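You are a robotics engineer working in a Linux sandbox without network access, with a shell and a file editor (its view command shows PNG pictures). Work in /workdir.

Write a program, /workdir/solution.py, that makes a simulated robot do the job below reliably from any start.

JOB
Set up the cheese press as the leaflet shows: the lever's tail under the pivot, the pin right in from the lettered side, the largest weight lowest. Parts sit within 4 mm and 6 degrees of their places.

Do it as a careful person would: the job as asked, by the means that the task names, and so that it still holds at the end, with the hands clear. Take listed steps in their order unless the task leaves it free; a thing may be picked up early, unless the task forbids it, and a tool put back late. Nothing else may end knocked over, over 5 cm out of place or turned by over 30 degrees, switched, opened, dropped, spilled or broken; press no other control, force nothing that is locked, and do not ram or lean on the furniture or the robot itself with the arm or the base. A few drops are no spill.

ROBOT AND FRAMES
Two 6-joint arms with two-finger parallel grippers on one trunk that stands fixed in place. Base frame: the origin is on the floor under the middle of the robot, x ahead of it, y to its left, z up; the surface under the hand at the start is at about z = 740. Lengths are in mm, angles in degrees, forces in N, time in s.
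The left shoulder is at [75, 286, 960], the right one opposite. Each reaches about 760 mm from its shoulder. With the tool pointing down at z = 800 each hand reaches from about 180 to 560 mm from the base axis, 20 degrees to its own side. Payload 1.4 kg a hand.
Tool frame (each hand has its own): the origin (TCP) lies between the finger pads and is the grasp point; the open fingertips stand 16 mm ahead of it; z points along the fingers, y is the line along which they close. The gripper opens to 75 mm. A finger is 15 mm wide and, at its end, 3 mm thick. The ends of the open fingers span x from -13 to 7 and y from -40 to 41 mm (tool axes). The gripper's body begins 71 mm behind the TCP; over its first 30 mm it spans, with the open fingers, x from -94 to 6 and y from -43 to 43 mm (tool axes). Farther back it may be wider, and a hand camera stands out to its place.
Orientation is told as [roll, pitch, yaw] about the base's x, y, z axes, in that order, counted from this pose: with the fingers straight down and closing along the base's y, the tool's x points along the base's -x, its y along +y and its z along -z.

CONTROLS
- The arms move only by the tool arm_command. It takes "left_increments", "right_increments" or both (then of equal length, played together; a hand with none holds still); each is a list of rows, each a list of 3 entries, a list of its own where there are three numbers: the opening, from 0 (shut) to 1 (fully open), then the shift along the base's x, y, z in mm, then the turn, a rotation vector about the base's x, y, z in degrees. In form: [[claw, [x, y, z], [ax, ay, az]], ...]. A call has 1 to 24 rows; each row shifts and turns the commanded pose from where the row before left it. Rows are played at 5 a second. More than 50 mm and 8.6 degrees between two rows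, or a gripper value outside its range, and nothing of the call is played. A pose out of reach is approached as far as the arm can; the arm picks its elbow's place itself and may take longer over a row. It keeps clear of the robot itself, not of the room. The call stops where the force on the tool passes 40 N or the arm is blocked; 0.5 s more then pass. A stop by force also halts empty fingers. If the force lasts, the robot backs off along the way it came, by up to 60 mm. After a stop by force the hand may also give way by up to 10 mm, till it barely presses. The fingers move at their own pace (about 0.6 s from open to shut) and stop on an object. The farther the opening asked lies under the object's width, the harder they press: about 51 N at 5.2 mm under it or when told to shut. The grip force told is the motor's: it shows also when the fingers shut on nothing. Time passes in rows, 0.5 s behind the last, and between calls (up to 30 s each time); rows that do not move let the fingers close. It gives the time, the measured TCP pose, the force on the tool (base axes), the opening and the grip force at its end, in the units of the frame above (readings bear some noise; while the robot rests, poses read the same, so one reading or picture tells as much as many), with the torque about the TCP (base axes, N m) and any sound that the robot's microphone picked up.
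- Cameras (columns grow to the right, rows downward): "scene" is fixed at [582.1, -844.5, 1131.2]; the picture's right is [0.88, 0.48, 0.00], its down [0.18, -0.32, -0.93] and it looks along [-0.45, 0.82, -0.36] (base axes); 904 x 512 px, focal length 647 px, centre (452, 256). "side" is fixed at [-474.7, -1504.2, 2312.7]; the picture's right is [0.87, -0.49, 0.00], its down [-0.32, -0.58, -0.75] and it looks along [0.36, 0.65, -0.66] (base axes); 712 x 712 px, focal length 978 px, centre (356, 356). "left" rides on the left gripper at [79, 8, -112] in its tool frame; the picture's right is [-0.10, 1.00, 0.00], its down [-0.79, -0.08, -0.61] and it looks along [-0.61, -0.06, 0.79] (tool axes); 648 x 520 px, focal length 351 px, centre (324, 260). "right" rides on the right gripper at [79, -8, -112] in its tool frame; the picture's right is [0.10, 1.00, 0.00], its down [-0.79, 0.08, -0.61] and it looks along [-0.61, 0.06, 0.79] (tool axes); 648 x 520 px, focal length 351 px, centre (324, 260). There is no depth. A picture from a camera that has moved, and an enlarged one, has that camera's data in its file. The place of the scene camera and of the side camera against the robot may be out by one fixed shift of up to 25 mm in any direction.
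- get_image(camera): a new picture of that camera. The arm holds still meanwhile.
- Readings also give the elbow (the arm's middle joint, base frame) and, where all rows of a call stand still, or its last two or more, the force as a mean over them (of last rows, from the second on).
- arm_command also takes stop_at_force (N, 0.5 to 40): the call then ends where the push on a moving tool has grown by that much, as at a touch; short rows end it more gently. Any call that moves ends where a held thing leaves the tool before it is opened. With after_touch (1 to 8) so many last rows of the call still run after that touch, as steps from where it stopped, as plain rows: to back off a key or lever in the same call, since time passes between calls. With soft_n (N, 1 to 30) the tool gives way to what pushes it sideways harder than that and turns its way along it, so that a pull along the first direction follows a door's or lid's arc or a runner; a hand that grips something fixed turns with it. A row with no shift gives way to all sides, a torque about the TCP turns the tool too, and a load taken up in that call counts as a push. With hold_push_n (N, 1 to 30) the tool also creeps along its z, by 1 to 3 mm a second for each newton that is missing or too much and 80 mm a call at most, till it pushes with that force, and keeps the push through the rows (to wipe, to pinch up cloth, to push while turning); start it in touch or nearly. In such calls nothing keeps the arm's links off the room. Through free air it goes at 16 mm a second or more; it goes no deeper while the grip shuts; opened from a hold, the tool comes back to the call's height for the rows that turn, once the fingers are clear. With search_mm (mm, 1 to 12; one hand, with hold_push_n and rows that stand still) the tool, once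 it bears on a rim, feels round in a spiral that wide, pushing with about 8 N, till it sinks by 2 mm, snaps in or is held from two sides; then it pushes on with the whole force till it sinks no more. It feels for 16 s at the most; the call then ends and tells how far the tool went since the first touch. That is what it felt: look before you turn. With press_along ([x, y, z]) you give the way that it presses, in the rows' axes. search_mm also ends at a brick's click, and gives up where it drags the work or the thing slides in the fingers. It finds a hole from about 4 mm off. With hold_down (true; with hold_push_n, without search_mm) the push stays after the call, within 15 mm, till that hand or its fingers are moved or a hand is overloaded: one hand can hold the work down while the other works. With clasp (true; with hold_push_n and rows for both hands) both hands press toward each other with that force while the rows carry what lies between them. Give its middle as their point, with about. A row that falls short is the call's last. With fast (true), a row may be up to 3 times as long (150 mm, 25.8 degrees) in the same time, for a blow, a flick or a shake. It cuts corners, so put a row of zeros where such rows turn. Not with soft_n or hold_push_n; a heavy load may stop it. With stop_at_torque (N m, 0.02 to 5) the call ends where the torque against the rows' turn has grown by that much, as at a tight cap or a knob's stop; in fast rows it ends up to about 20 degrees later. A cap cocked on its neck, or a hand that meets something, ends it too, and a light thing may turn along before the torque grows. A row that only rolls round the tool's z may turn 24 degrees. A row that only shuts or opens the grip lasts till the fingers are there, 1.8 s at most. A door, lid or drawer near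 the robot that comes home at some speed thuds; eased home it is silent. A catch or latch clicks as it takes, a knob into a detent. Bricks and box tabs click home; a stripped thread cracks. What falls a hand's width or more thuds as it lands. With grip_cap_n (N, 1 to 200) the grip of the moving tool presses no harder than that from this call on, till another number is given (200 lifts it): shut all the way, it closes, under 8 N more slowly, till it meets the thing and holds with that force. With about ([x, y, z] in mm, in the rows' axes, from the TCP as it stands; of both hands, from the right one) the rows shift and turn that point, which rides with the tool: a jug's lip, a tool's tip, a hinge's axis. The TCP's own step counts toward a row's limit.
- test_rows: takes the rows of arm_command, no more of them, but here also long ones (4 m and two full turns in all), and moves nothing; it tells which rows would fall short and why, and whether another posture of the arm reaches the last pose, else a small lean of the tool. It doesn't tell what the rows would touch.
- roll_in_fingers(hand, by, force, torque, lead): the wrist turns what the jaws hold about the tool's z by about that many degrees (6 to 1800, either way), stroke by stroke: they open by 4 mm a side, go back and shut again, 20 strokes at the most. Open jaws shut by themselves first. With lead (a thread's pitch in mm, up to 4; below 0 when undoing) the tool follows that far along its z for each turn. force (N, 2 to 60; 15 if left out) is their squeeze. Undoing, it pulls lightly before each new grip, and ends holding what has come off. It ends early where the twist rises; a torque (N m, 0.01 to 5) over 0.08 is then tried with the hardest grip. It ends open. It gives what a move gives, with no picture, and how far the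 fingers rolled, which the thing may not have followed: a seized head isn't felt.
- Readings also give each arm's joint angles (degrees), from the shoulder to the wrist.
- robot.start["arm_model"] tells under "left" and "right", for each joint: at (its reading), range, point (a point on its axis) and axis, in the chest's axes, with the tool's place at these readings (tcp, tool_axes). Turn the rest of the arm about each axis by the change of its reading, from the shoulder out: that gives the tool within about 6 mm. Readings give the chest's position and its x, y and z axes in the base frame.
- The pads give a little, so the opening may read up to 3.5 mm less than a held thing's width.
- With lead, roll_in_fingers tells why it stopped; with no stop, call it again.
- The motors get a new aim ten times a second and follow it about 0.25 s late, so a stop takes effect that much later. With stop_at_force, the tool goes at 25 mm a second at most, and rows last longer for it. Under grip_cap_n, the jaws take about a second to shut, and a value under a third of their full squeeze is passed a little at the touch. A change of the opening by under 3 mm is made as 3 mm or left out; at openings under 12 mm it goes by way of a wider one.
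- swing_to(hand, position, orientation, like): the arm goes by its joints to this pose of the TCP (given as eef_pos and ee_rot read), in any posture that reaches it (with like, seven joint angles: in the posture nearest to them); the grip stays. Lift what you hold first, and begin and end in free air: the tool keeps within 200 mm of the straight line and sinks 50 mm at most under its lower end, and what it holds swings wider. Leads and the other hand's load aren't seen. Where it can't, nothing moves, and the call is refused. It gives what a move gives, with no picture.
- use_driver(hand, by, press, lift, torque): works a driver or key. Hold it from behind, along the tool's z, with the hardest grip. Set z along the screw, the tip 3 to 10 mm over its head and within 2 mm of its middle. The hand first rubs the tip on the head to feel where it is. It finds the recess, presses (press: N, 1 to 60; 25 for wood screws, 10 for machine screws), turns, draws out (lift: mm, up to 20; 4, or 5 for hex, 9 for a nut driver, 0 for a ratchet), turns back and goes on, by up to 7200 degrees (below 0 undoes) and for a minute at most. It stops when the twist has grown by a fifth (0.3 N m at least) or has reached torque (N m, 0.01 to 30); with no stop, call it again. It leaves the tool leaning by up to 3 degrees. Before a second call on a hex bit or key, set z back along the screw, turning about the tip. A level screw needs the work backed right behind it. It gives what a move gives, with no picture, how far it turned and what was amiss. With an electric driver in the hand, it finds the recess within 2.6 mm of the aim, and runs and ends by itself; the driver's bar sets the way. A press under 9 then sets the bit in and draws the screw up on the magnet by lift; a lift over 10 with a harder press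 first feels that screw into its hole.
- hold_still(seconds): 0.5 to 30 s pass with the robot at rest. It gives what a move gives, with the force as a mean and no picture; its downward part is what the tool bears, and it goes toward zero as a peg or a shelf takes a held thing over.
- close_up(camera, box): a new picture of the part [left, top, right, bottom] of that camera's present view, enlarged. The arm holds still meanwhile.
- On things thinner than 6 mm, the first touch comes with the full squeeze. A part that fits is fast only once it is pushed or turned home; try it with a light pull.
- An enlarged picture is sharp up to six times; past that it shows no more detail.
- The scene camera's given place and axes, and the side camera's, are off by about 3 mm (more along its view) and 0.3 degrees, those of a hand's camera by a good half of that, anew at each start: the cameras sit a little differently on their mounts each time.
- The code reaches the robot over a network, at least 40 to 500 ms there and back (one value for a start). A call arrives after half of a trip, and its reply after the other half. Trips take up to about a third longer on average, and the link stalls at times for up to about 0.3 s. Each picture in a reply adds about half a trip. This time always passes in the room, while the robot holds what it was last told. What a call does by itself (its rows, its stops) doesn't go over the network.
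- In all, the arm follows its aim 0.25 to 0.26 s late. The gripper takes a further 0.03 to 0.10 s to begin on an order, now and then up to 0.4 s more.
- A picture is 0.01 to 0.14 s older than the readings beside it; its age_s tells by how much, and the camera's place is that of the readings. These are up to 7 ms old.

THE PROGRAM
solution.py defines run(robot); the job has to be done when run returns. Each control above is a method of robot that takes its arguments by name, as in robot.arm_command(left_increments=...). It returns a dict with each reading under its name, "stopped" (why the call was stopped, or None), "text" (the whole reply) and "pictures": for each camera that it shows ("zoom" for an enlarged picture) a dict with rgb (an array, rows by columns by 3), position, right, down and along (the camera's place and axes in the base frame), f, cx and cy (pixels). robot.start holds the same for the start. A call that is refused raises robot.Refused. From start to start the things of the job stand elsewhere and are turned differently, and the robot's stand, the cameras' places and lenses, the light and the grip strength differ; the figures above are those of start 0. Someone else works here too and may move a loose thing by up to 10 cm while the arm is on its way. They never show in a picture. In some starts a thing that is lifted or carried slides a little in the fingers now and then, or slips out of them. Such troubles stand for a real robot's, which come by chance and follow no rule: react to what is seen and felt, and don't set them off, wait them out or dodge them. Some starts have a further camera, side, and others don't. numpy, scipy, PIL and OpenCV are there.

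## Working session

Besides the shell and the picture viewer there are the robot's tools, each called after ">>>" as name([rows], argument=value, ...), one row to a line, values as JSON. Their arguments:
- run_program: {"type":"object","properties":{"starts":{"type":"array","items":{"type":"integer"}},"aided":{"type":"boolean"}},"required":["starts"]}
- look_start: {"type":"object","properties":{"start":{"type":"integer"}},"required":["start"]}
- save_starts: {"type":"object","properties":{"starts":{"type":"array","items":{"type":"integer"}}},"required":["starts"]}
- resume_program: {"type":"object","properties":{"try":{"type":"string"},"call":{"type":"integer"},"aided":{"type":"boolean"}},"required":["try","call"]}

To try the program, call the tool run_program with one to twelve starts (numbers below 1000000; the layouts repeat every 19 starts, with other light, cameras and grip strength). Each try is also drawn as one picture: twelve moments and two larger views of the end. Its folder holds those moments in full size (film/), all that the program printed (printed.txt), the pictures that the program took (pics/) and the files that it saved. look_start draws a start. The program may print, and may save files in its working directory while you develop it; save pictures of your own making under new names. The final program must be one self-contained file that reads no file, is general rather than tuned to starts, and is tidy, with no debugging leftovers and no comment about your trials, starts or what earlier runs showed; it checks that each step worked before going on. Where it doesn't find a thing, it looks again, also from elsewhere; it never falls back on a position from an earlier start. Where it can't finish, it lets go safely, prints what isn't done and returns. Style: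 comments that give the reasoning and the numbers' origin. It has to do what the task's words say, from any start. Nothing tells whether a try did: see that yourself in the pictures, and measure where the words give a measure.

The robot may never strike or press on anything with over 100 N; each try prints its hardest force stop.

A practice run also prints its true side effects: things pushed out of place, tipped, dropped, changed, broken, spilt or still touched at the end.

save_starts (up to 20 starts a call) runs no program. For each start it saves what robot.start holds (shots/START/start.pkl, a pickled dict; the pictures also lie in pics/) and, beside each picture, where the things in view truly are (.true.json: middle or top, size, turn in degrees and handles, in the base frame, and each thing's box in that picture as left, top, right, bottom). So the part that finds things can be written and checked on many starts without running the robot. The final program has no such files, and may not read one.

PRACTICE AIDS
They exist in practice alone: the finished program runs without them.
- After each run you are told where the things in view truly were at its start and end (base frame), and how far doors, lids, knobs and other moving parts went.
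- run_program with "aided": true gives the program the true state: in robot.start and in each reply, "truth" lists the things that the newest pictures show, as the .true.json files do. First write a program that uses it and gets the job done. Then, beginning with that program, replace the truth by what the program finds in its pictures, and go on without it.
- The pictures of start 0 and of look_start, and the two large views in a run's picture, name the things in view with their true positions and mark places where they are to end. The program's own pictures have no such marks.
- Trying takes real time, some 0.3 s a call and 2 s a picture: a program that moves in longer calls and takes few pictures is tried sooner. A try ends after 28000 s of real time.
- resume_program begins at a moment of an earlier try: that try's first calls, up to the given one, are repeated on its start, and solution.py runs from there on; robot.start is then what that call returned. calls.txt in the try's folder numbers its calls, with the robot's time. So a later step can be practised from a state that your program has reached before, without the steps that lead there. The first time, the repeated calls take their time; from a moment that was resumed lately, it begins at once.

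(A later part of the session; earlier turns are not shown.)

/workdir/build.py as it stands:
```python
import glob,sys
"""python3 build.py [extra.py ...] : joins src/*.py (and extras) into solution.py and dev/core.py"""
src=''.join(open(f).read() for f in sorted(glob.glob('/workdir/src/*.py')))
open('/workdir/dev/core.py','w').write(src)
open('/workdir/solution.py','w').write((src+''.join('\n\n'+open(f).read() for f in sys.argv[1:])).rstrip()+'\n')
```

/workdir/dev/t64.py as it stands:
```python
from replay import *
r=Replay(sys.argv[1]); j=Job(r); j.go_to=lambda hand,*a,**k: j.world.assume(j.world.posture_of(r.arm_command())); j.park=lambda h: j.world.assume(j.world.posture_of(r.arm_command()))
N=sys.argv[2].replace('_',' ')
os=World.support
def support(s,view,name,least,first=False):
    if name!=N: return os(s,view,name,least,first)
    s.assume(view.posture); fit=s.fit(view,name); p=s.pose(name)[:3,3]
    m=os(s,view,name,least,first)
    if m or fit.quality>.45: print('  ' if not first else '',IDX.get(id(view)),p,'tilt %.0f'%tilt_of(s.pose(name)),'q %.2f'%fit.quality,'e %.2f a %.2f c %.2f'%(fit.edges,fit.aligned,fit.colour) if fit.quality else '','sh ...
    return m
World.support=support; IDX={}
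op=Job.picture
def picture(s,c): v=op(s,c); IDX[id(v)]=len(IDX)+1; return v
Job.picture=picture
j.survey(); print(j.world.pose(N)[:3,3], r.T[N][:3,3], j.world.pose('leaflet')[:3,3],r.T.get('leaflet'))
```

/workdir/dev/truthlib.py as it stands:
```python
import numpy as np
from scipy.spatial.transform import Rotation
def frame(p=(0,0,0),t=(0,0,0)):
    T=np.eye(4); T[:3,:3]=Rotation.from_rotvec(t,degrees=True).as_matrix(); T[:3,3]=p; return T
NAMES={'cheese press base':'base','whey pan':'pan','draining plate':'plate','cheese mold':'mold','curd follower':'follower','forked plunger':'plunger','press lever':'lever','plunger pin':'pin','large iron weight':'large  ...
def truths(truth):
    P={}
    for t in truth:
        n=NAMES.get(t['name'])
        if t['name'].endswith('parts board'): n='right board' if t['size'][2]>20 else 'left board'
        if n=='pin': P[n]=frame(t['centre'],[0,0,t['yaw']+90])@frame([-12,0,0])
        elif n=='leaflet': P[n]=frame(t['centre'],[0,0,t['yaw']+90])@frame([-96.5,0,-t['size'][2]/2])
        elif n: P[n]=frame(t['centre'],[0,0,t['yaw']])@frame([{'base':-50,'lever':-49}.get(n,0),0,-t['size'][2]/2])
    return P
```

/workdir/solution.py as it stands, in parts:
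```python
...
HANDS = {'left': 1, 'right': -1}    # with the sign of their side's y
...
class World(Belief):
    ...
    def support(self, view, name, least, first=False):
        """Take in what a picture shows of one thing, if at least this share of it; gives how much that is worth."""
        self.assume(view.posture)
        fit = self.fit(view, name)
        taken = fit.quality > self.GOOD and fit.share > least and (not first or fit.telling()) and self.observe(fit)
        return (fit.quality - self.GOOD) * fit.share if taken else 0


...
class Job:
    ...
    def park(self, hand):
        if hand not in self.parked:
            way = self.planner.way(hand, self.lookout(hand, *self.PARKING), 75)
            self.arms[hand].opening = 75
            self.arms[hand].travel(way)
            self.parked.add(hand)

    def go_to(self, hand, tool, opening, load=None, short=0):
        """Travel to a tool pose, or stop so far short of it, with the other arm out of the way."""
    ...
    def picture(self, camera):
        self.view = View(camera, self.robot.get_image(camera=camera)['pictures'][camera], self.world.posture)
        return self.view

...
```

View /workdir/m.png

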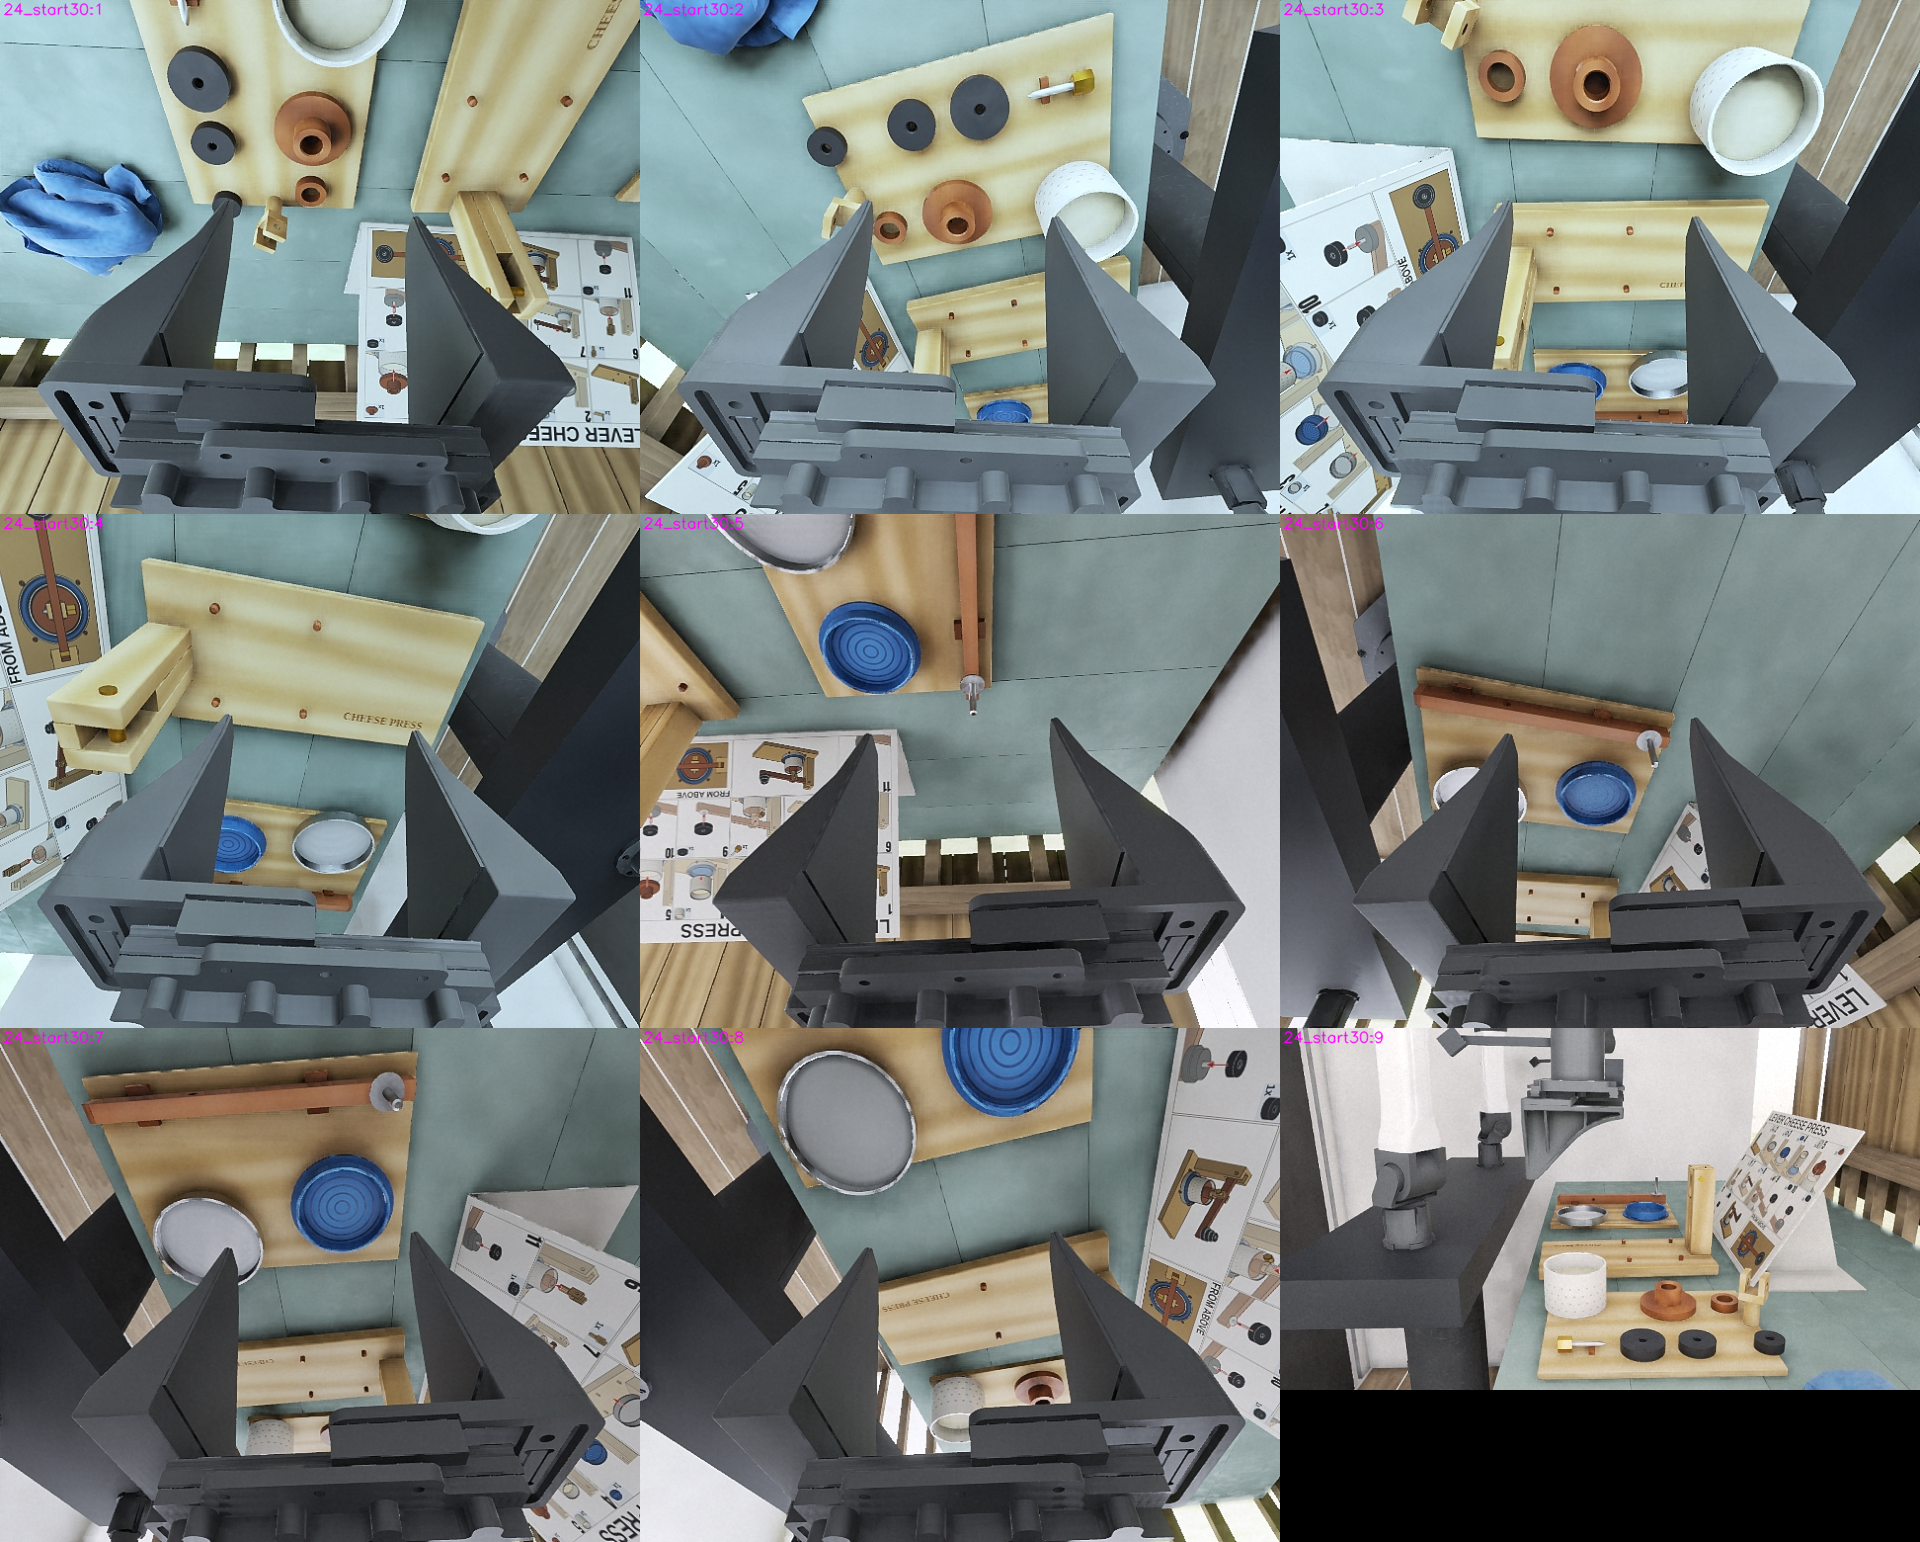

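```bash
cd /workdir; cat src/d_view.py src/e_belief.py
```

```text
# ---------------------------------------------------------------------------------------- pictures

def thinned(rows, count):
    """At most so many rows, evenly chosen."""
    return rows[np.linspace(0, len(rows) - 1, min(count, len(rows))).astype(int)]


def hidden(points, eye, solids):
    """Which points the solids (shape, pose, margin) hide from the eye."""
    result = np.zeros(len(points), bool)
    for shape, pose, margin in solids:
        middle, rays = apply(pose, shape.middle) - eye, unit(points - eye)
        near = ~result & (norm(np.cross(rays, middle)) < shape.radius + margin)
        if near.any():
            into = inv(pose)
            result[near] = shape.hides(apply(into, points[near]), apply(into, eye), margin)
    return result


class View:
    """A picture, with the posture that the arms had when it was taken.  Points are in camera axes."""
    FAINT = 1.5     # a slope of so many Lab units a pixel counts as half an edge; grain stays under 1

    def __init__(self, camera, picture, posture):
        self.camera, self.posture = camera + ' camera', posture
        self.focal, self.centre = picture['f'], np.array([picture['cx'], picture['cy']]) - 0.5
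        self.lab = cv2.cvtColor(picture['rgb'].astype(np.float32) / 255, cv2.COLOR_RGB2Lab)
        self.size = np.array(self.lab.shape[1::-1])

    def project(self, points):
        return points[..., :2] * (self.focal / np.maximum(points[..., 2:], 1)) + self.centre

    def shows(self, points):
        pixels = self.project(points)
        return (points[..., 2] > 30) & ((pixels > 3) & (pixels < self.size - 4)).all(-1)

    @staticmethod
    def read(image, pixels, border=cv2.BORDER_CONSTANT):
        """The image's values at rows of pixels."""
        pixels = pixels.astype(np.float32)
        return np.concatenate([cv2.remap(image, pixels[i:i + 30000], None, cv2.INTER_LINEAR, borderMode=border)
                               for i in range(0, len(pixels), 30000)])

    @lru_cache(maxsize=4)
    def smooth(self, blur):
        """The picture blurred, with hue counting for more than shade."""
        return cv2.GaussianBlur(self.lab * np.float32([1, 1.5, 1.5]), (0, 0), blur)

    @lru_cache(maxsize=12)
    def field(self, blur):
        """Edge direction as cosine and sine of its double angle, of length 1 at a clear edge."""
        image = self.smooth(0.6 * blur)
        u, v = cv2.Sobel(image, -1, 1, 0) / 8, cv2.Sobel(image, -1, 0, 1) / 8
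        power = (u * u + v * v).sum(2, keepdims=True) + self.FAINT ** 2 * min(1, 2.5 / blur) ** 2
        field = np.dstack([(u * u - v * v).sum(2), (2 * u * v).sum(2)]) / power
        return cv2.GaussianBlur(field, (0, 0), 0.5 * blur)

    @lru_cache(maxsize=9)
    def colour(self, name):
        """1 where the picture has the thing's colour."""
        return cv2.inRange(cv2.GaussianBlur(self.lab, (0, 0), 1), *zip(*COLOURS[name])) / np.float32(255)

    def edge_near(self, pixels, normals, reach):
        """Offset along each normal of the nearest clear edge, and its clearness from 0 to 1."""
        blur = max(0.7, round(reach / 4, 1))
        steps = np.linspace(-reach, reach, 21)
        along, across = normals[:, None, ::-1] * [blur, -blur], normals[:, None] * blur
        line = pixels[:, None] + steps[:, None] * normals[:, None]
        rise = sum(sign * self.read(self.smooth(blur), line + sign * across + k * along, cv2.BORDER_REPLICATE)
                   for sign in (1, -1) for k in (-2, 0, 2))
        rise = norm(rise) / 3
        before, at, after = rise[:, :-2], rise[:, 1:-1], rise[:, 2:]
        clear = ((at >= before) & (at > after)) * at ** 2 / (at ** 2 + (4 * self.FAINT) ** 2)
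        best = np.arange(len(at)), (clear * np.exp(-2 * (steps[1:-1] / reach) ** 2)).argmax(1)
        vertex = 0.5 * (before - after)[best] / np.minimum((before - 2 * at + after)[best], -1e-6)
        return steps[1:-1][best[1]] + reach / 10 * vertex.clip(-1, 1), clear[best]


class Outline:
    """The edges and the skin of a shape that a picture shows, at a pose in camera axes."""

    def __init__(self, view, shape, pose, solids=(), count=400):
        edges = shape.edges_from(inv(pose)[:3, 3])
        points, tangents = apply(pose, edges[:, :3]), edges[:, 3:6] @ pose[:3, :3].T
        strides = view.project(points + shape.FINE * tangents) - view.project(points)
        length = np.cumsum(norm(strides) * view.shows(points))
        self.spacing = max(3.0, length[-1] / count)
        keep = np.flatnonzero(np.diff(length // self.spacing, prepend=0))
        eye, itself = np.zeros(3), (shape, pose, -0.3)
        keep = keep[~hidden(points[keep], eye, [itself, *solids])]
        self.points, self.weights = points[keep], edges[keep, 6]
        self.across = self.weights * (abs(edges[keep, 3]) < 0.7)    # of the edges that do not run along x
        self.normals = unit(strides[keep, ::-1] * [-1, 1])
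        self.doubled = np.c_[self.normals[:, 0] ** 2 - self.normals[:, 1] ** 2, 2 * self.normals.prod(1)]
        self.length = self.spacing * self.weights.sum()     # in pixels
        skin = apply(pose, thinned(shape.paint, count // 2))
        skin = skin[~hidden(skin, eye, [itself])]
        self.skin = skin[view.shows(skin) & ~hidden(skin, eye, solids)]
        self.share = len(self.skin) / max(len(skin), 1)     # so much of the shape is in plain view
        self.view, self.origin = view, pose[:3, 3]

    def reach(self):
        """How far the edges spread across the line of sight; their size in the picture tells their distance."""
        middle = self.points.mean(0)
        return norm(np.cross(self.points - middle, unit(middle))).max()

    def slopes(self, points):
        """How the pixels of points move with a shift and a turn of the shape: (n, 2, 6)."""
        x, y, z = points.T
        pinhole = np.moveaxis([[1 / z, 0 * z, -x / z ** 2], [0 * z, 1 / z, -y / z ** 2]], 2, 0) * self.view.focal
        return np.dstack([pinhole, np.radians(np.cross((points - self.origin)[:, None], pinhole))])

    def normal_slopes(self):
        return np.einsum('ni,nij->nj', self.normals, self.slopes(self.points))

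    def edge_score(self, pixels, blur, mask=None):
        """From -1 to 1: how well the edges, put at each row of pixels, lie along those of the picture."""
        blur = 2 ** (round(2 * np.log2(max(blur, 1))) / 2)      # in half octaves, so that fields can be reused
        field, weights = self.view.read(self.view.field(blur), pixels), self.weights / self.weights.sum()
        if mask is None:
            return field.reshape(len(pixels), -1) @ (self.doubled * weights[:, None]).ravel()
        seen = self.view.read(mask, pixels)
        return (np.einsum('pnk,nk->pn', field, self.doubled) * seen) @ weights / np.sqrt(np.maximum(seen @ weights, 0.2))


class Fit:
    """A thing's pose in camera axes, fitted to a picture from a guess with a covariance."""
    LEAST = 40      # pixels of edge that a fit needs

    def __init__(self, view, name, guess, cov, solids):
        self.view, self.name, self.solids = view, name, solids
        self.pose, self.quality = guess, 0.0
        self.shape = solids_shape(name, view)
        if self.search(cov) and self.refine(guess, np.linalg.inv(cov)):
            self.judge()

    def trace(self, count):
        self.outline = Outline(self.view, self.shape, self.pose, self.solids, count)
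        self.length, self.share = self.outline.length, self.outline.share
        return self.length > self.LEAST

    def search(self, cov):
        """Try poses at random, then ever closer round the best ones in an ever sharper picture."""
        if not self.trace(300):
            return False
        view, outline, random = self.view, self.outline, np.random.default_rng(0)
        root = np.linalg.cholesky(cov)
        _, spreads, axes = np.linalg.svd(outline.normal_slopes() @ root, full_matrices=False)
        spreads, root = spreads / np.sqrt(len(outline.points)), root @ axes.T
        skin = thinned(outline.skin, 30)
        points = np.vstack([outline.points, skin])
        pixels, slopes = view.project(points), (outline.slopes(points) @ root).reshape(-1, len(spreads))
        blur, n = np.clip(spreads[0] / 2.5, 1.4, 8), len(outline.points)
        tries = 1.4 * random.normal(size=(int(np.clip(150 * np.prod(1 + spreads / blur), 400, 5000)), len(spreads)))
        for blur in np.maximum(blur / 1.6 ** np.arange(2 + int(np.log(blur / 1.4) / np.log(1.6))), 1.4):
            moved = pixels + (tries @ slopes.T).reshape(len(tries), -1, 2)
            score = outline.edge_score(moved[:, :n], blur) - 0.004 * (tries ** 2).sum(1)
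            if len(skin):
                score += 0.2 * view.read(view.colour(self.name), moved[:, n:]).mean(1)
            best = tries[np.argsort(-score)[:25]]
            jitter = random.normal(size=(24, *best.shape)) * np.minimum(0.6, 0.5 * blur / (spreads + 1e-9))
            tries = np.vstack([best, *(best + jitter)])
        self.pose = nudged(self.pose, root @ best[0])
        return True

    def refine(self, guess, stiffness):
        """Pull the outline onto the nearest edges; keep the equations for the filter."""
        for reach in (4, 3, 2.5, 2.5):
            if not self.trace(500):
                return False
            outline = self.outline
            # Edges are found to half a pixel, and the models are true to 0.25 mm.
            noise = np.hypot(0.5, 0.25 * self.view.focal / np.median(outline.points[:, 2]))
            reach *= max(1, noise / 0.8)
            offsets, clear = self.view.edge_near(self.view.project(outline.points), outline.normals, reach)
            weights = outline.weights * clear / (1 + (2.5 * offsets / reach) ** 2) ** 2
            # Neighbours along an edge err alike, so all points together count as 40 at the most.
            weights = np.sqrt(weights / (1 + weights.sum() / 40))[:, None] / noise
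            rows = np.linalg.qr(weights * np.c_[outline.normal_slopes(), offsets], mode='r')
            self.slopes, self.offsets, self.at = rows[:6, :6], rows[:6, 6], self.pose
            pull = self.slopes.T @ self.offsets - stiffness @ difference(guess, self.pose)
            self.pose = nudged(self.pose, np.linalg.solve(self.slopes.T @ self.slopes + stiffness, pull))
        self.met = clear * np.exp(-(offsets / (2 * noise)) ** 2)
        return True

    def judge(self):
        view, outline = self.view, self.outline
        self.edges = np.average(self.met, weights=outline.weights)
        self.aligned = outline.edge_score(view.project(outline.points)[None], 1.4)[0]
        self.colour = view.read(view.colour(self.name), view.project(outline.skin)[None]).mean() if len(outline.skin) > 4 else 0.5
        self.quality = (self.edges + self.aligned) / 2 * min(1, 0.6 + self.colour)

    def telling(self):
        """The lever's bar fits anywhere along itself and either way round; only its spike and its ends tell."""
        across = self.outline.across
        return self.name != 'lever' or across.sum() * self.outline.spacing > 100 and self.met @ across > 0.45 * across.sum()


def solids_shape(name, view):
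    return hand_shape(view.posture[name][1]) if name in HANDS else SHAPES[name]


# ------------------------------------------------------------------------------------------ belief

def tool_pose(reading, hand):
    turn = Rotation.from_euler('xyz', reading[hand + '_ee_rot'], degrees=True).as_matrix()
    return frame(reading[hand + '_eef_pos'], turn @ DOWN)


def camera_pose(picture):
    return frame(picture['position'], np.transpose([picture['right'], picture['down'], picture['along']]))


def spread(shift, turn):
    """Covariance of a pose from the standard deviations (one or three) of its shift and its turn."""
    return np.diag(np.r_[np.ones(3) * shift, np.ones(3) * turn] ** 2)


class Belief:
    """A Kalman filter over a tree of poses: things, tools and cameras, each given against its parent.

    A tool hangs on its arm's root by the joint readings, which are off by an offset and by a sag that
    grows with the load's lever.  What these two do not explain is the tool's own small pose.
    """
    WOBBLE = spread(1.0, 0.25)  # what was left when such a model was fitted to pictures of the kit
    GATE = 45.0                 # chi-square of up to six values; past it a measurement is no mere noise

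    def __init__(self, start):
        self.chest = frame(start['chest position'], np.transpose(start['chest axes']))
        self.chains = {hand: Chain(start['arm_model'][hand], self.chest) for hand in HANDS}
        self.posture = self.posture_of(start)
        self.mean, self.parent, self.slot, self.cov = {}, {}, {}, np.zeros((0, 0))
        # Spreads follow the task's figures for the cameras and the readings.
        self.set('scene camera', camera_pose(start['pictures']['scene']), spread(15, 0.3))
        for hand, side in HANDS.items():
            self.set(hand + ' root', frame(), spread(6, 0.3))
            self.set(hand + ' offsets', np.zeros(6), spread(1.2, 3))
            self.set(hand + ' sag', np.zeros(6), spread(0.5, 0.5))
            self.set(hand, frame(), self.WOBBLE)
            mount = inv(tool_pose(start, hand)) @ camera_pose(start['pictures'][hand])
            self.set(hand + ' camera', mount, spread(1.8, 0.2), hand)
            # The tool's place is read about right in the middle of the work, whatever the offsets are.
            middle = frame([400, 300 * side, 880], DOWN)
            twists = self.jacobian(hand, self.chains[hand].solve(middle)[0])
            moves = twists[:3] + np.cross(twists[3:].T, middle[:3, 3]).T
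            root = self.slot[hand + ' root'][:3]
            moves[:, root] = 0
            self.transform(root, np.eye(len(self.cov))[root] - moves)

    def posture_of(self, reading):
        """Joint angles and opening of each arm; the pose is read more finely than the joints are."""
        return {hand: (self.chains[hand].solve(tool_pose(reading, hand))[0], reading[hand + '_opening'])
                for hand in HANDS}

    def assume(self, posture):
        """Take up a new posture.

        A tool's own small pose is forgotten over some 15 degrees of joint travel, and a part of it
        (the 0.3 mm of noise in the readings) with any move.
        """
        for hand in HANDS:
            travel = np.abs(posture[hand][0] - self.posture[hand][0]).max()
            kept = 0.95 * np.exp(-travel / 15) if travel > 0.005 else 1.0
            self.mean[hand] = between(frame(), self.mean[hand], kept)
            self.transform(self.slot[hand], kept * np.eye(len(self.cov))[self.slot[hand]])
            self.loosen(hand, (1 - kept ** 2) * self.WOBBLE)
        self.posture = posture

    def set(self, node, mean, cov, parent=None):
        """Enter a node anew, unrelated to the others."""
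        if node not in self.slot:
            self.slot[node] = len(self.cov) + np.arange(6)
            self.cov = block_diag(self.cov, cov)
        self.cov[self.slot[node]] = self.cov[:, self.slot[node]] = 0
        self.mean[node], self.parent[node] = mean, parent
        self.loosen(node, cov)

    def loosen(self, node, cov, about=None):
        """Add doubt to a node's pose; its turn is about the node's origin, or about this point of its parent."""
        if about is not None:
            lever = twist_map(about - self.mean[node][:3, 3], np.eye(3))
            lever[3:, 3:] = np.eye(3)
            cov = lever @ cov @ lever.T
        self.cov[np.ix_(self.slot[node], self.slot[node])] += cov

    def transform(self, slots, rows):
        """Make these errors linear functions of all errors."""
        self.cov[slots] = rows @ self.cov
        self.cov[:, slots] = self.cov @ rows.T

    def copy(self):
        twin = copy.copy(self)
        twin.mean, twin.parent, twin.slot, twin.cov = dict(self.mean), dict(self.parent), dict(self.slot), self.cov.copy()
        return twin

    def things(self):
        return [name for name in self.mean if name in SHAPES]

    def levers(self, hand, joints):
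        """The lever of a load at the tool about each joint, in units of 400 mm."""
        points, axes = self.chains[hand].lines(joints)
        return (np.cross(self.chains[hand].tool(joints)[..., None, :3, 3] - points, -Z) * axes).sum(-1) / 400

    def bent(self, hand, joints):
        """The true joint angles for these readings."""
        return joints + self.mean[hand + ' offsets'] + self.mean[hand + ' sag'] * self.levers(hand, joints)

    def flange(self, hand, joints=None):
        joints = self.posture[hand][0] if joints is None else joints
        return self.mean[hand + ' root'] @ self.chains[hand].tool(self.bent(hand, joints))

    def joints_for(self, hand, poses):
        """The joint readings at which the tool truly has these poses, and the reach to spare."""
        true, spare = self.chains[hand].solve(inv(self.mean[hand + ' root']) @ poses @ inv(self.mean[hand]))
        joints = true - self.mean[hand + ' offsets']
        return joints + true - self.bent(hand, joints), spare

    def parent_pose(self, node):
        return self.flange(node) if node in HANDS else self.pose(self.parent[node])

    def pose(self, node):
        return frame() if node is None else self.parent_pose(node) @ self.mean[node]

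    def jacobian(self, node, joints=None):
        """Maps the errors of all nodes to this node's twist about the origin."""
        if node is None:
            return np.zeros((6, len(self.cov)))
        if node in HANDS:
            joints = self.posture[node][0] if joints is None else joints
            parent, root = self.flange(node, joints), self.mean[node + ' root']
            points, axes = self.chains[node].lines(self.bent(node, joints))
            points, axes = apply(root, points), np.radians(axes @ root[:3, :3].T)
            twists = self.jacobian(node + ' root')
            twists[:, self.slot[node + ' offsets']] = np.c_[np.cross(points, axes), axes].T
            twists[:, self.slot[node + ' sag']] = twists[:, self.slot[node + ' offsets']] * self.levers(node, joints)
        else:
            parent, twists = self.parent_pose(node), self.jacobian(self.parent[node])
        twists[:, self.slot[node]] = twist_map(apply(parent, self.mean[node][:3, 3]), parent[:3, :3])
        return twists

    def relative(self, node, other):
        """A node's pose in another's axes, and the map from all errors to its shift and turn there."""
        pose, base = self.pose(node), self.pose(other)
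        twists = self.jacobian(node) - self.jacobian(other)
        return inv(base) @ pose, np.linalg.solve(twist_map(pose[:3, 3], base[:3, :3]), twists)

    def attach(self, node, parent):
        """From now on the node moves with this parent."""
        self.mean[node], rows = self.relative(node, parent)
        self.parent[node] = parent
        self.transform(self.slot[node], rows)

    def relabel(self, node, likeness):
        """Turn a node's axes by one of its symmetries; what rests on it stays where it is."""
        children = [child for child in self.parent if self.parent[child] == node]
        for child in children:
            self.attach(child, None)
        self.mean[node] = self.mean[node] @ likeness
        for child in children:
            self.attach(child, node)

    def update(self, node, other, at, slopes, offsets, noise):
        """Take in: slopes @ (the node's pose in the other's axes, less `at`) = offsets.  False if unlikely."""
        before = self.mean
        for rounds in range(3):
            pose, rows = self.relative(node, other)
            rows = slopes @ rows
            miss = offsets - slopes @ difference(at, pose) + (rows @ step if rounds else 0)
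            weight = np.linalg.inv(rows @ self.cov @ rows.T + noise)
            gain = self.cov @ rows.T @ weight
            step = gain @ miss
            self.mean = {key: (nudged if mean.ndim == 2 else np.add)(mean, step[self.slot[key]])
                         for key, mean in before.items()}
        self.surprise = miss @ weight @ miss
        if self.surprise > self.GATE:
            self.mean = before
            return False
        self.cov = self.cov - gain @ rows @ self.cov
        self.cov = (self.cov + self.cov.T) / 2
        return True

    def observe(self, fit):
        """Take in a fit.  Its edges share errors of light and model, which more edges do not lessen."""
        distance = norm(fit.at[:3, 3])
        sight = unit(fit.at[:3, 3])
        floor = spread(0.1 + 0.2 * distance / fit.view.focal, np.degrees(0.25 / fit.shape.radius))
        floor[:3, :3] += np.outer(sight, sight) * (0.2 * distance / fit.outline.reach()) ** 2
        noise = np.eye(6) + fit.slopes @ floor @ fit.slopes.T
        return self.update(fit.name, fit.view.camera, fit.at, fit.slopes, fit.offsets, noise)

    def constrain(self, node, other, pose, shift, turn):
        """Take in that the node has this pose in the other's axes, within these standard deviations."""
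        return self.update(node, other, pose, np.eye(6), np.zeros(6), spread(shift, turn))
```

```bash
cd /workdir; cat src/b_models.py; cd dev; export OMP_NUM_THREADS=1; time python3 t64.py 024_start30 mold 2>&1 | head -60
```

```text
# ------------------------------------------------------------------------------------------ models
# All sizes of the kit and of the hand were measured in enlarged pictures.  A thing's origin is the
# middle of its foot, unless its function says otherwise.

def rectangle(x0, x1, y, z):
    return [[x0, -y, z], [x1, -y, z], [x1, y, z], [x0, y, z]]


def base_shape():
    """Origin on the table under the mold's axis; x runs along the lever, the lettered side is -y."""
    s = Shape().box([-109.7, -75, 0], [210.8, 75, 21], 12)
    s.path(rectangle(-109.7, 210.8, 75, 20.8), closed=True).path(rectangle(-109.7, 210.6, 74.8, 0), 0.3, True)
    # The post: its slot is 18 wide, begins at z = 127 and has a back wall at x = -98.
    s.box([-110, -24.5, 22], [-70, 24.5, 127], 10).box([-110, -9, 127], [-98, 9, 185], 10)
    s.box([-110, -24.5, 127], [-70, -9, 185], 10).box([-110, 9, 127], [-70, 24.5, 185], 10)
    half = [(-110, 24.5), (-70, 24.5), (-70, 9), (-98, 9)]
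    s.path([[x, y, 185] for x, y in half] + [[x, -y, 185] for x, y in half[::-1]], closed=True)
    s.path([[-70, -9, 127], [-70, 9, 127]])
    pivot = frame([-83, 0, 168.5]) @ ALONG_Y
    s.tube(0, 5, -26.5, 26.5, pivot).side(5, -9, 5, 9, pivot)
    for sign in (1, -1):
        s.ring(5, sign * 26.3, 1.0, pivot)
        for x, y in half[:3]:
            s.path([[x, sign * y, 22], [x, sign * y, 185]], 1.0 if y > 9 else 0.5)
        for x in (-47.4, 47.4):
            peg = frame([x, sign * 47.4, 0])
            s.tube(0, 4, 22, 31, peg).side(4, 22, 4, 30.5, peg).ring(4, 22, 0.5, peg).ring(3.7, 30.4, 0.5, peg)
    return s


def pan_shape():
    s = Shape().drum(59, 62.1, 3.7, 18.7).tube(0, 59.5, 0, 4.5)
    return s.ring(59.1, 18.4).ring(58.9, 4.5, 0.3)


def plate_shape():
    s = Shape().drum(0, 57.4, 1.5, 5.8).drum(48, 50.9, 5.9, 21)
    return s.ring(48.2, 20.6, 0.6).ring(47.8, 5.9, 0.3)


def mold_shape():
    """The curd fills it up to z = 45."""
    s = Shape().drum(42.8, 46.5, 1, 68.6, 0.6).tube(0, 44, 0, 45)
    return s.ring(42.7, 67.4, 0.5)


def follower_shape():
    return Shape().drum(0, 42, 0.6, 12.1).drum(11.3, 20, 12.3, 36.2).ring(11.2, 34.8).ring(12.8, 36.2, 0.3)


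def plunger_shape():
    """The lever passes along x; the holes lie along y at z = 62."""
    s = Shape().drum(0, 11, 0, 38).box([-13.7, -17, 38], [13.7, 17, 50])
    s.box([-13.7, -17, 50], [13.7, -8.7, 76]).box([-13.7, 8.7, 50], [13.7, 17, 76])
    half = [(17, 38), (17, 76), (8.7, 76), (8.7, 50)]
    fork = half + [(-y, z) for y, z in half[::-1]]
    for x in (-13.7, 13.7):
        s.path([[x, y, z] for y, z in fork], closed=True)
    for y, z in fork:
        s.path([[-13.7, y, z], [13.7, y, z]])
    for y in (-17, -8.7, 8.7, 17):
        s.ring(4.0, y, 1.5, frame([0, 0, 62]) @ ALONG_Y)
    return s


def lever_shape():
    """Origin under its hole, x from the tail to the spike.  Its long edges weigh less: they fit either way round."""
    profile = [(195, 0), (195, 24), (-93.3, 24), (-97, 20), (-97, 0)]
    s = Shape().box([-93.3, -8, 0], [195, 8, 24]).hull([[x, y, z] for x, z in profile[2:] + [(-92, 0)] for y in (-8, 8)])
    for x, z in profile[:4]:
        s.path([[x, -8, z], [x, 8, z]], 1.0 if x > 0 else 0.6)
    for y in (-8, 8):
        for (x0, z0), (x1, z1), weight in zip(profile, profile[1:] + profile[:1], (1.0, 0.4, 0.6, 0.8, 0.25)):
            s.path([[x0, y, z0], [x1, y, z1]], weight)
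        s.ring(4.3, y, 1.5, frame([0, 0, 12]) @ ALONG_Y)
    spike = frame([SPIKE, 0, 0])
    s.drum(0, 15, 24, 26, 0, spike).tube(0, 4, 26, 72, spike).side(4, 26, 4, 72, spike)
    return s.ring(2.2, 74, 0.6, spike)


def pin_shape():
    """Origin on its axis under the head, x towards the tip.  The head's flats face z, and its ends are bevelled."""
    a = np.radians(np.arange(0, 360, 60))
    rings = [np.c_[np.full(6, x), r * np.cos(a), r * np.sin(a)]
             for x, r in ((-18, 9.6), (0, 9.6), (-17.2, 10.4), (-0.8, 10.4))]
    s = Shape().hull(np.vstack(rings)).path(rings[0], closed=True).path(rings[1], closed=True)
    for p, q in zip(*rings[2:]):
        s.path([p, q])
    s.skin = np.vstack([s.skin] + [rings[2] * [0, 0.99, 0.99] + x * X for x in (-15, -12, -9, -6, -3)])
    s.paint = s.skin[24:]   # the shank is of steel
    s.tube(0, 3.4, 0, 37, ALONG_X).tube(0, 1.4, 37, 42, ALONG_X).ring(1.4, 42, 1.5, ALONG_X)
    return s.side(3.4, 0, 3.4, 37, ALONG_X).side(3.4, 37, 1.4, 42, ALONG_X)


def weight_shape(radius):
    return Shape().drum(4.5, radius, 0, 14).ring(4.5, 12.5).ring(5.7, 14, 0.5)


def board_shape():
    s = Shape().box([-110, -150, 0], [110, 150, 10], 20)
    return s.path(rectangle(-110, 110, 150, 9.7), closed=True).path(rectangle(-110, 110, 150, 0.3), 0.3, True)


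def holder_shape():
    """The ring on the right parts board that the plunger may stand in."""
    return Shape().drum(12, 20, 0, 14).ring(12, 14)


def leaflet_shape():
    """Origin under the middle of the sheet's lower edge; the sheet leans back along x."""
    sheet = np.array([[0, -210, 4], [0, 210, 4], [151, 210, 264], [151, -210, 264]], float)
    s = Shape().hull(np.vstack([sheet, [[193, y, 0] for y in (-210, 0, 210)]])).path(sheet, closed=True)
    s.paint = np.array([[151 * h, y, 5 + 260 * h] for h in spaced(0.03, 0.97, 0.08) for y in spaced(-203, 203, 30)])
    return s


@lru_cache(maxsize=8)
def hand_shape(opening):
    """What the hand hides and shows, in the tool frame; a finger is a thin triangle with its back towards -x."""
    s = Shape().box([-100, -45, -100], [10, 45, -64], 40).tube(0, 32, -190, -100, frame([-45, 0, 0]))
    back = [(5.3, 0, 15.8), (-5.6, 0, 15.8), (-19, 0, 0.3), (-29.2, 0, -16), (-42, 0, -35.7)]
    side = [(5.3, 3.2, 13.8), (6.8, 5.6, -7.7), (7.4, 7, -15.7), (9.8, 17.8, -47.7)]
    waist = [back[3], side[2], (7.4, 0, -16), (-29.2, 3, -16)]
    root = [(10, 0, -64), (10, 22.5, -62), (-60, 0, -64), (-60, 22, -64)]
    for sign in (1, -1):
        tip, middle, end, back_edge, side_edge = ((np.array(corners) + Y * opening / 2) * [1, sign, 1]
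                                                  for corners in (back[:3] + side[:2], waist, root, back, side))
        s.hull(np.vstack([tip, middle])).hull(np.vstack([middle, end])).path(back_edge).path(side_edge)
    return s


def hand_balls(opening, side):
    """The hand with its camera as balls (x, y, z, radius) in the tool frame."""
    balls = []
    for z in (14.2, 11, 7, 2, -3, -9, -16, -24, -33, -43, -55):
        half = np.interp(-z, [-14, 8, 16, 55], [1.6, 2.8, 3.5, 11])
        back = np.interp(-z, [-15.8, -0.3, 16, 29, 40, 45], [-6, -19.5, -32, -50, -72, -96])
        front = np.interp(-z, [-14, 55], [5.3, 10])
        for x in spaced(back + half, front - half, max(5, 2 * half)):
            balls += [(x, sign * (opening / 2 + half), z, half) for sign in (1, -1)]
    balls += [(x, y, -80, 18) for x in (-90, -63, -37, -10) for y in (-33, 0, 33)]
    balls += [(-45, 0, z, 33) for z in (-115, -145, -175)] + [(-90, 0, -110, 20)]
    balls += [(x, 4 * side, -125, 8) for x in (0, 15, 30, 45, 60, 72)] + [(89, 9 * side, -123, 18)]
    return np.array(balls, float)


SPIKE = 170.0   # the spike's place along the lever
WEIGHTS = {'large weight': 29.0, 'medium weight': 24.0, 'small weight': 19.0}
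SHAPES = {'base': base_shape(), 'pan': pan_shape(), 'plate': plate_shape(), 'mold': mold_shape(),
          'follower': follower_shape(), 'plunger': plunger_shape(), 'lever': lever_shape(), 'pin': pin_shape(),
          **{name: weight_shape(radius) for name, radius in WEIGHTS.items()},
          'left board': board_shape(), 'right board': board_shape(), 'holder': holder_shape(),
          'leaflet': leaflet_shape()}
ROUND = ('pan', 'plate', 'mold', 'follower', 'holder', *WEIGHTS)
FLOORS = {'left board': (-110, 110, 150, 10), 'right board': (-110, 110, 150, 10), 'base': (-110, 210, 75, 22)}
# The blocks on the parts boards that the lever and the pin lie on or between, in the axes of those two.
RESTS = {'lever': Shape().box([-60, -17, 0], [-40, 17, 8]).box([100, -17, 0], [120, 17, 8]),
         'pin': Shape().box([21, -12, -9], [29, 12, -3.5])}
# The beam with the mast and the feet of both arms on it, in the chest's axes.  The beam is drawn 22 mm
# too large, because the robot's own guard keeps the hands that far from it.
TRUNK = Shape().box([-162, -472, -182], [162, 472, -73], 200).tube(0, 35, -95, 520)
TRUNK.tube(0, 55, -95, 40, frame([60, 300, 0])).tube(0, 55, -95, 40, frame([60, -300, 0]))

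# Colours as ranges of CIE L, a, b, wide enough for shade and for a camera's cast.  The table
# (a about -9) falls into none of them.
WOOD, GREY = ((25, 100), (-6, 14), (7, 45)), ((30, 100), (-4.5, 5), (-14, 13))
IRON, BROWN = ((8, 80), (-4.5, 5), (-16, 7)), ((12, 88), (5, 45), (3, 55))
BLUE, BRASS = ((8, 80), (-12, 25), (-70, -14)), ((20, 100), (-18, 18), (28, 95))
ANY = ((0, 100), (-128, 128), (-128, 128))
COLOURS = {'base': WOOD, 'pan': GREY, 'plate': BLUE, 'mold': GREY, 'follower': BROWN, 'plunger': WOOD,
           'lever': BROWN, 'pin': BRASS, **{name: IRON for name in WEIGHTS}, 'left board': WOOD,
           'right board': WOOD, 'holder': BROWN, 'leaflet': GREY, 'left': ANY, 'right': ANY}


 5 [287.9 188.9 740. ] tilt 0 q 0.61 e 0.49 a 0.72 c 0.89 sh 0.24 len 308 m 0.00
 7 [298.4 194.1 740. ] tilt 6 q 0.50 e 0.40 a 0.61 c 0.62 sh 0.90 len 488 m 0.00
 8 [314.1 183.6 740. ] tilt 7 q 0.60 e 0.47 a 0.73 c 0.97 sh 1.00 len 688 m 0.10
   5 [331.2 161.8 750.9] tilt 13 q 0.66 e 0.58 a 0.75 c 0.98 sh 0.24 len 312 m 0.04
   6 [298.4 159.1 750.4] tilt 13 q 0.86 e 0.82 a 0.90 c 0.91 sh 0.14 len 50 m 0.00
 8 [ 162.  -136.4  740. ] tilt 0 q 0.61 e 0.53 a 0.69 c 0.94 sh 0.17 len 61 m 0.00
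 8 [ 156.7 -152.1  740. ] tilt 0 q 0.61 e 0.54 a 0.68 c 0.97 sh 0.21 len 59 m 0.00
 1 [602.6 115.4 786.5] tilt 90 q 0.50 e 0.50 a 0.50 c 0.39 sh 0.87 len 225 m 0.00
 2 [219.7 -99.7 786.5] tilt 87 q 0.71 e 0.80 a 0.62 c 0.85 sh 0.43 len 51 m 0.09
 2 [ 193.4 -204.6  786.5] tilt 89 q 0.54 e 0.55 a 0.53 c 0.47 sh 0.56 len 133 m 0.02
 2 [ 224.9 -482.6  786.5] tilt 90 q 0.45 e 0.48 a 0.43 c 0.57 sh 0.98 len 383 m 0.00
 3 [ 203.9 -120.7  786.5] tilt 90 q 0.46 e 0.52 a 0.50 c 0.31 sh 0.21 len 88 m 0.00
 3 [214.4 -31.5 786.5] tilt 91 q 0.66 e 0.69 a 0.63 c 0.77 sh 0.36 len 126 m 0.06
 3 [ 167.2 -320.   786.5] tilt 92 q 0.65 e 0.69 a 0.60 c 1.00 sh 0.30 len 124 m 0.04
 4 [261.6 199.3 786.5] tilt 88 q 0.52 e 0.45 a 0.59 c 0.71 sh 0.71 len 319 m 0.01
   5 [286.6 167.4 792.4] tilt 89 q 0.51 e 0.46 a 0.56 c 0.92 sh 0.50 len 211 m 0.01
   6 [274.2 183.5 795.3] tilt 89 q 0.51 e 0.41 a 0.62 c 0.50 sh 0.02 len 59 m 0.00
 4 [282.6 110.2 786.5] tilt 90 q 0.45 e 0.40 a 0.50 c 0.84 sh 0.84 len 212 m 0.00
 5 [293.1 220.3 786.5] tilt 90 q 0.46 e 0.39 a 0.54 c 1.00 sh 0.32 len 206 m 0.00
 6 [272.1 136.4 786.5] tilt 90 q 0.76 e 0.72 a 0.80 c 0.91 sh 0.14 len 114 m 0.00
 6 [303.6 157.4 786.5] tilt 90 q 0.61 e 0.51 a 0.71 c 0.64 sh 0.14 len 117 m 0.00
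 6 [261.6 167.9 786.5] tilt 90 q 0.72 e 0.64 a 0.81 c 0.94 sh 0.15 len 60 m 0.00
 6 [240.7 152.1 786.5] tilt 89 q 0.55 e 0.61 a 0.50 c 0.78 sh 0.78 len 213 m 0.04
 7 [135.7 278.  786.5] tilt 90 q 0.48 e 0.49 a 0.47 c 0.77 sh 0.65 len 232 m 0.00
 2 [ 209.2 -141.6  766.5] tilt 36 q 0.48 e 0.50 a 0.46 c 0.74 sh 0.29 len 60 m 0.00
 2 [ 230.2 -173.1  749.1] tilt 2 q 0.50 e 0.48 a 0.52 c 0.72 sh 0.45 len 205 m 0.00
 3 [230.2 -73.4 749.1] tilt 12 q 0.70 e 0.70 a 0.70 c 0.88 sh 0.27 len 109 m 0.00
 3 [ 308.9 -278.   749.1] tilt 2 q 0.60 e 0.72 a 0.81 c 0.18 sh 1.00 len 697 m 0.10
   1 [ 301.5 -285.4  747.5] tilt 2 q 0.50 e 0.76 a 0.87 c 0.02 sh 0.24 len 294 m 0.00
   2 [ 296.  -287.7  749.3] tilt 1 q 0.55 e 0.74 a 0.87 c 0.08 sh 0.77 len 348 m 0.04
   4 [ 294.1 -289.9  750.9] tilt 1 q 0.76 e 0.85 a 0.90 c 0.26 sh 0.12 len 176 m 0.00
 3 [235.4 -83.9 749.1] tilt 12 q 0.69 e 0.70 a 0.68 c 0.83 sh 0.28 len 113 m 0.00
 4 [287.9 120.7 766.5] tilt 43 q 0.50 e 0.46 a 0.55 c 0.84 sh 0.77 len 200 m 0.00
   6 [292.1 112.5 771.9] tilt 43 q 0.53 e 0.49 a 0.58 c 1.00 sh 0.07 len 61 m 0.00
 4 [282.6 146.9 766.5] tilt 36 q 0.46 e 0.37 a 0.56 c 0.61 sh 0.95 len 318 m 0.00
 5 [293.1 199.3 749.1] tilt 8 q 0.58 e 0.45 a 0.71 c 0.72 sh 0.32 len 327 m 0.02
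   8 [289.6 201.1 754.5] tilt 8 q 0.46 e 0.32 a 0.60 c 0.72 sh 1.00 len 769 m 0.00
 5 [308.9 194.1 758. ] tilt 26 q 0.62 e 0.51 a 0.72 c 0.96 sh 0.52 len 355 m 0.06
   6 [301.9 188.9 760.7] tilt 24 q 0.55 e 0.43 a 0.66 c 0.79 sh 0.21 len 149 m 0.01
 6 [298.4 183.6 758. ] tilt 24 q 0.61 e 0.48 a 0.73 c 0.87 sh 0.17 len 137 m 0.00
 6 [287.9 173.1 766.5] tilt 36 q 0.69 e 0.58 a 0.80 c 0.83 sh 0.15 len 117 m 0.00
 6 [287.9 194.1 749.1] tilt 15 q 0.62 e 0.52 a 0.72 c 0.41 sh 0.33 len 156 m 0.04
   5 [290.1 199.8 750.3] tilt 17 q 0.63 e 0.52 a 0.74 c 0.92 sh 0.21 len 288 m 0.03
 6 [303.6 209.8 758. ] tilt 24 q 0.52 e 0.44 a 0.60 c 0.67 sh 0.21 len 150 m 0.00
 7 [303.6 178.4 758. ] tilt 16 q 0.51 e 0.40 a 0.63 c 0.64 sh 0.89 len 487 m 0.01
   8 [309.2 191.7 763.7] tilt 23 q 0.61 e 0.47 a 0.74 c 0.90 sh 1.00 len 642 m 0.11
 7 [287.9 178.4 766.5] tilt 36 q 0.47 e 0.35 a 0.58 c 0.87 sh 0.83 len 408 m 0.00
 7 [324.6 183.6 758. ] tilt 18 q 0.51 e 0.41 a 0.61 c 0.64 sh 0.89 len 487 m 0.01
   8 [318.2 186.7 767.7] tilt 25 q 0.59 e 0.44 a 0.74 c 0.94 sh 1.00 len 736 m 0.09
 7 [308.9 167.9 766.5] tilt 36 q 0.49 e 0.39 a 0.58 c 0.93 sh 0.82 len 417 m 0.00
 8 [293.1 167.9 766.5] tilt 32 q 0.67 e 0.56 a 0.78 c 0.95 sh 1.00 len 711 m 0.17
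   5 [296.2 164.6 774.5] tilt 38 q 0.54 e 0.39 a 0.69 c 0.75 sh 0.24 len 298 m 0.01
 8 [314.1 173.1 749.1] tilt 9 q 0.62 e 0.50 a 0.75 c 0.83 sh 1.00 len 706 m 0.12
   5 [316.2 169.6 760.1] tilt 13 q 0.63 e 0.53 a 0.73 c 0.93 sh 0.23 len 300 m 0.03
 8 [308.9 178.4 749.1] tilt 12 q 0.62 e 0.50 a 0.74 c 0.97 sh 1.00 len 659 m 0.12
   5 [312.2 171.9 760.3] tilt 15 q 0.69 e 0.61 a 0.77 c 0.97 sh 0.21 len 304 m 0.04
   6 [293.9 154.5 759.4] tilt 14 q 0.84 e 0.78 a 0.89 c 0.88 sh 0.17 len 52 m 0.06
 8 [298.4 183.6 758. ] tilt 16 q 0.65 e 0.54 a 0.76 c 0.98 sh 1.00 len 694 m 0.15
   5 [305.7 179.6 768.1] tilt 17 q 0.69 e 0.61 a 0.78 c 0.95 sh 0.23 len 310 m 0.04
   6 [290.  152.3 765. ] tilt 19 q 0.53 e 0.38 a 0.68 c 0.65 sh 0.24 len 67 m 0.01
real	2m9.990s
user	2m10.627s
sys	0m0.971s
```

```bash
cd /workdir; df -h . | tail -1; du -sh runs shots; cat > dev/surveyonly.py <<'E'

# ---- dev only: take the survey's pictures and stop
def _survey_only(robot):
    job = Job(robot); world = job.world
    for hand in reversed(HANDS):
        for lookout in job.LOOKOUTS:
            job.go_to(hand, job.lookout(hand, *lookout), 75)
            job.picture(hand)
            world.support(job.view, hand, 0)
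    job.park('left')
    job.picture('scene')
_run = _survey_only
E
python3 build.py dev/hooks.py dev/surveyonly.py; tail -5 solution.py
```

```text
/dev/vda        252G   17G   65G  21% /
15G	runs
135M	shots
            job.picture(hand)
            world.support(job.view, hand, 0)
    job.park('left')
    job.picture('scene')
_run = _survey_only
```

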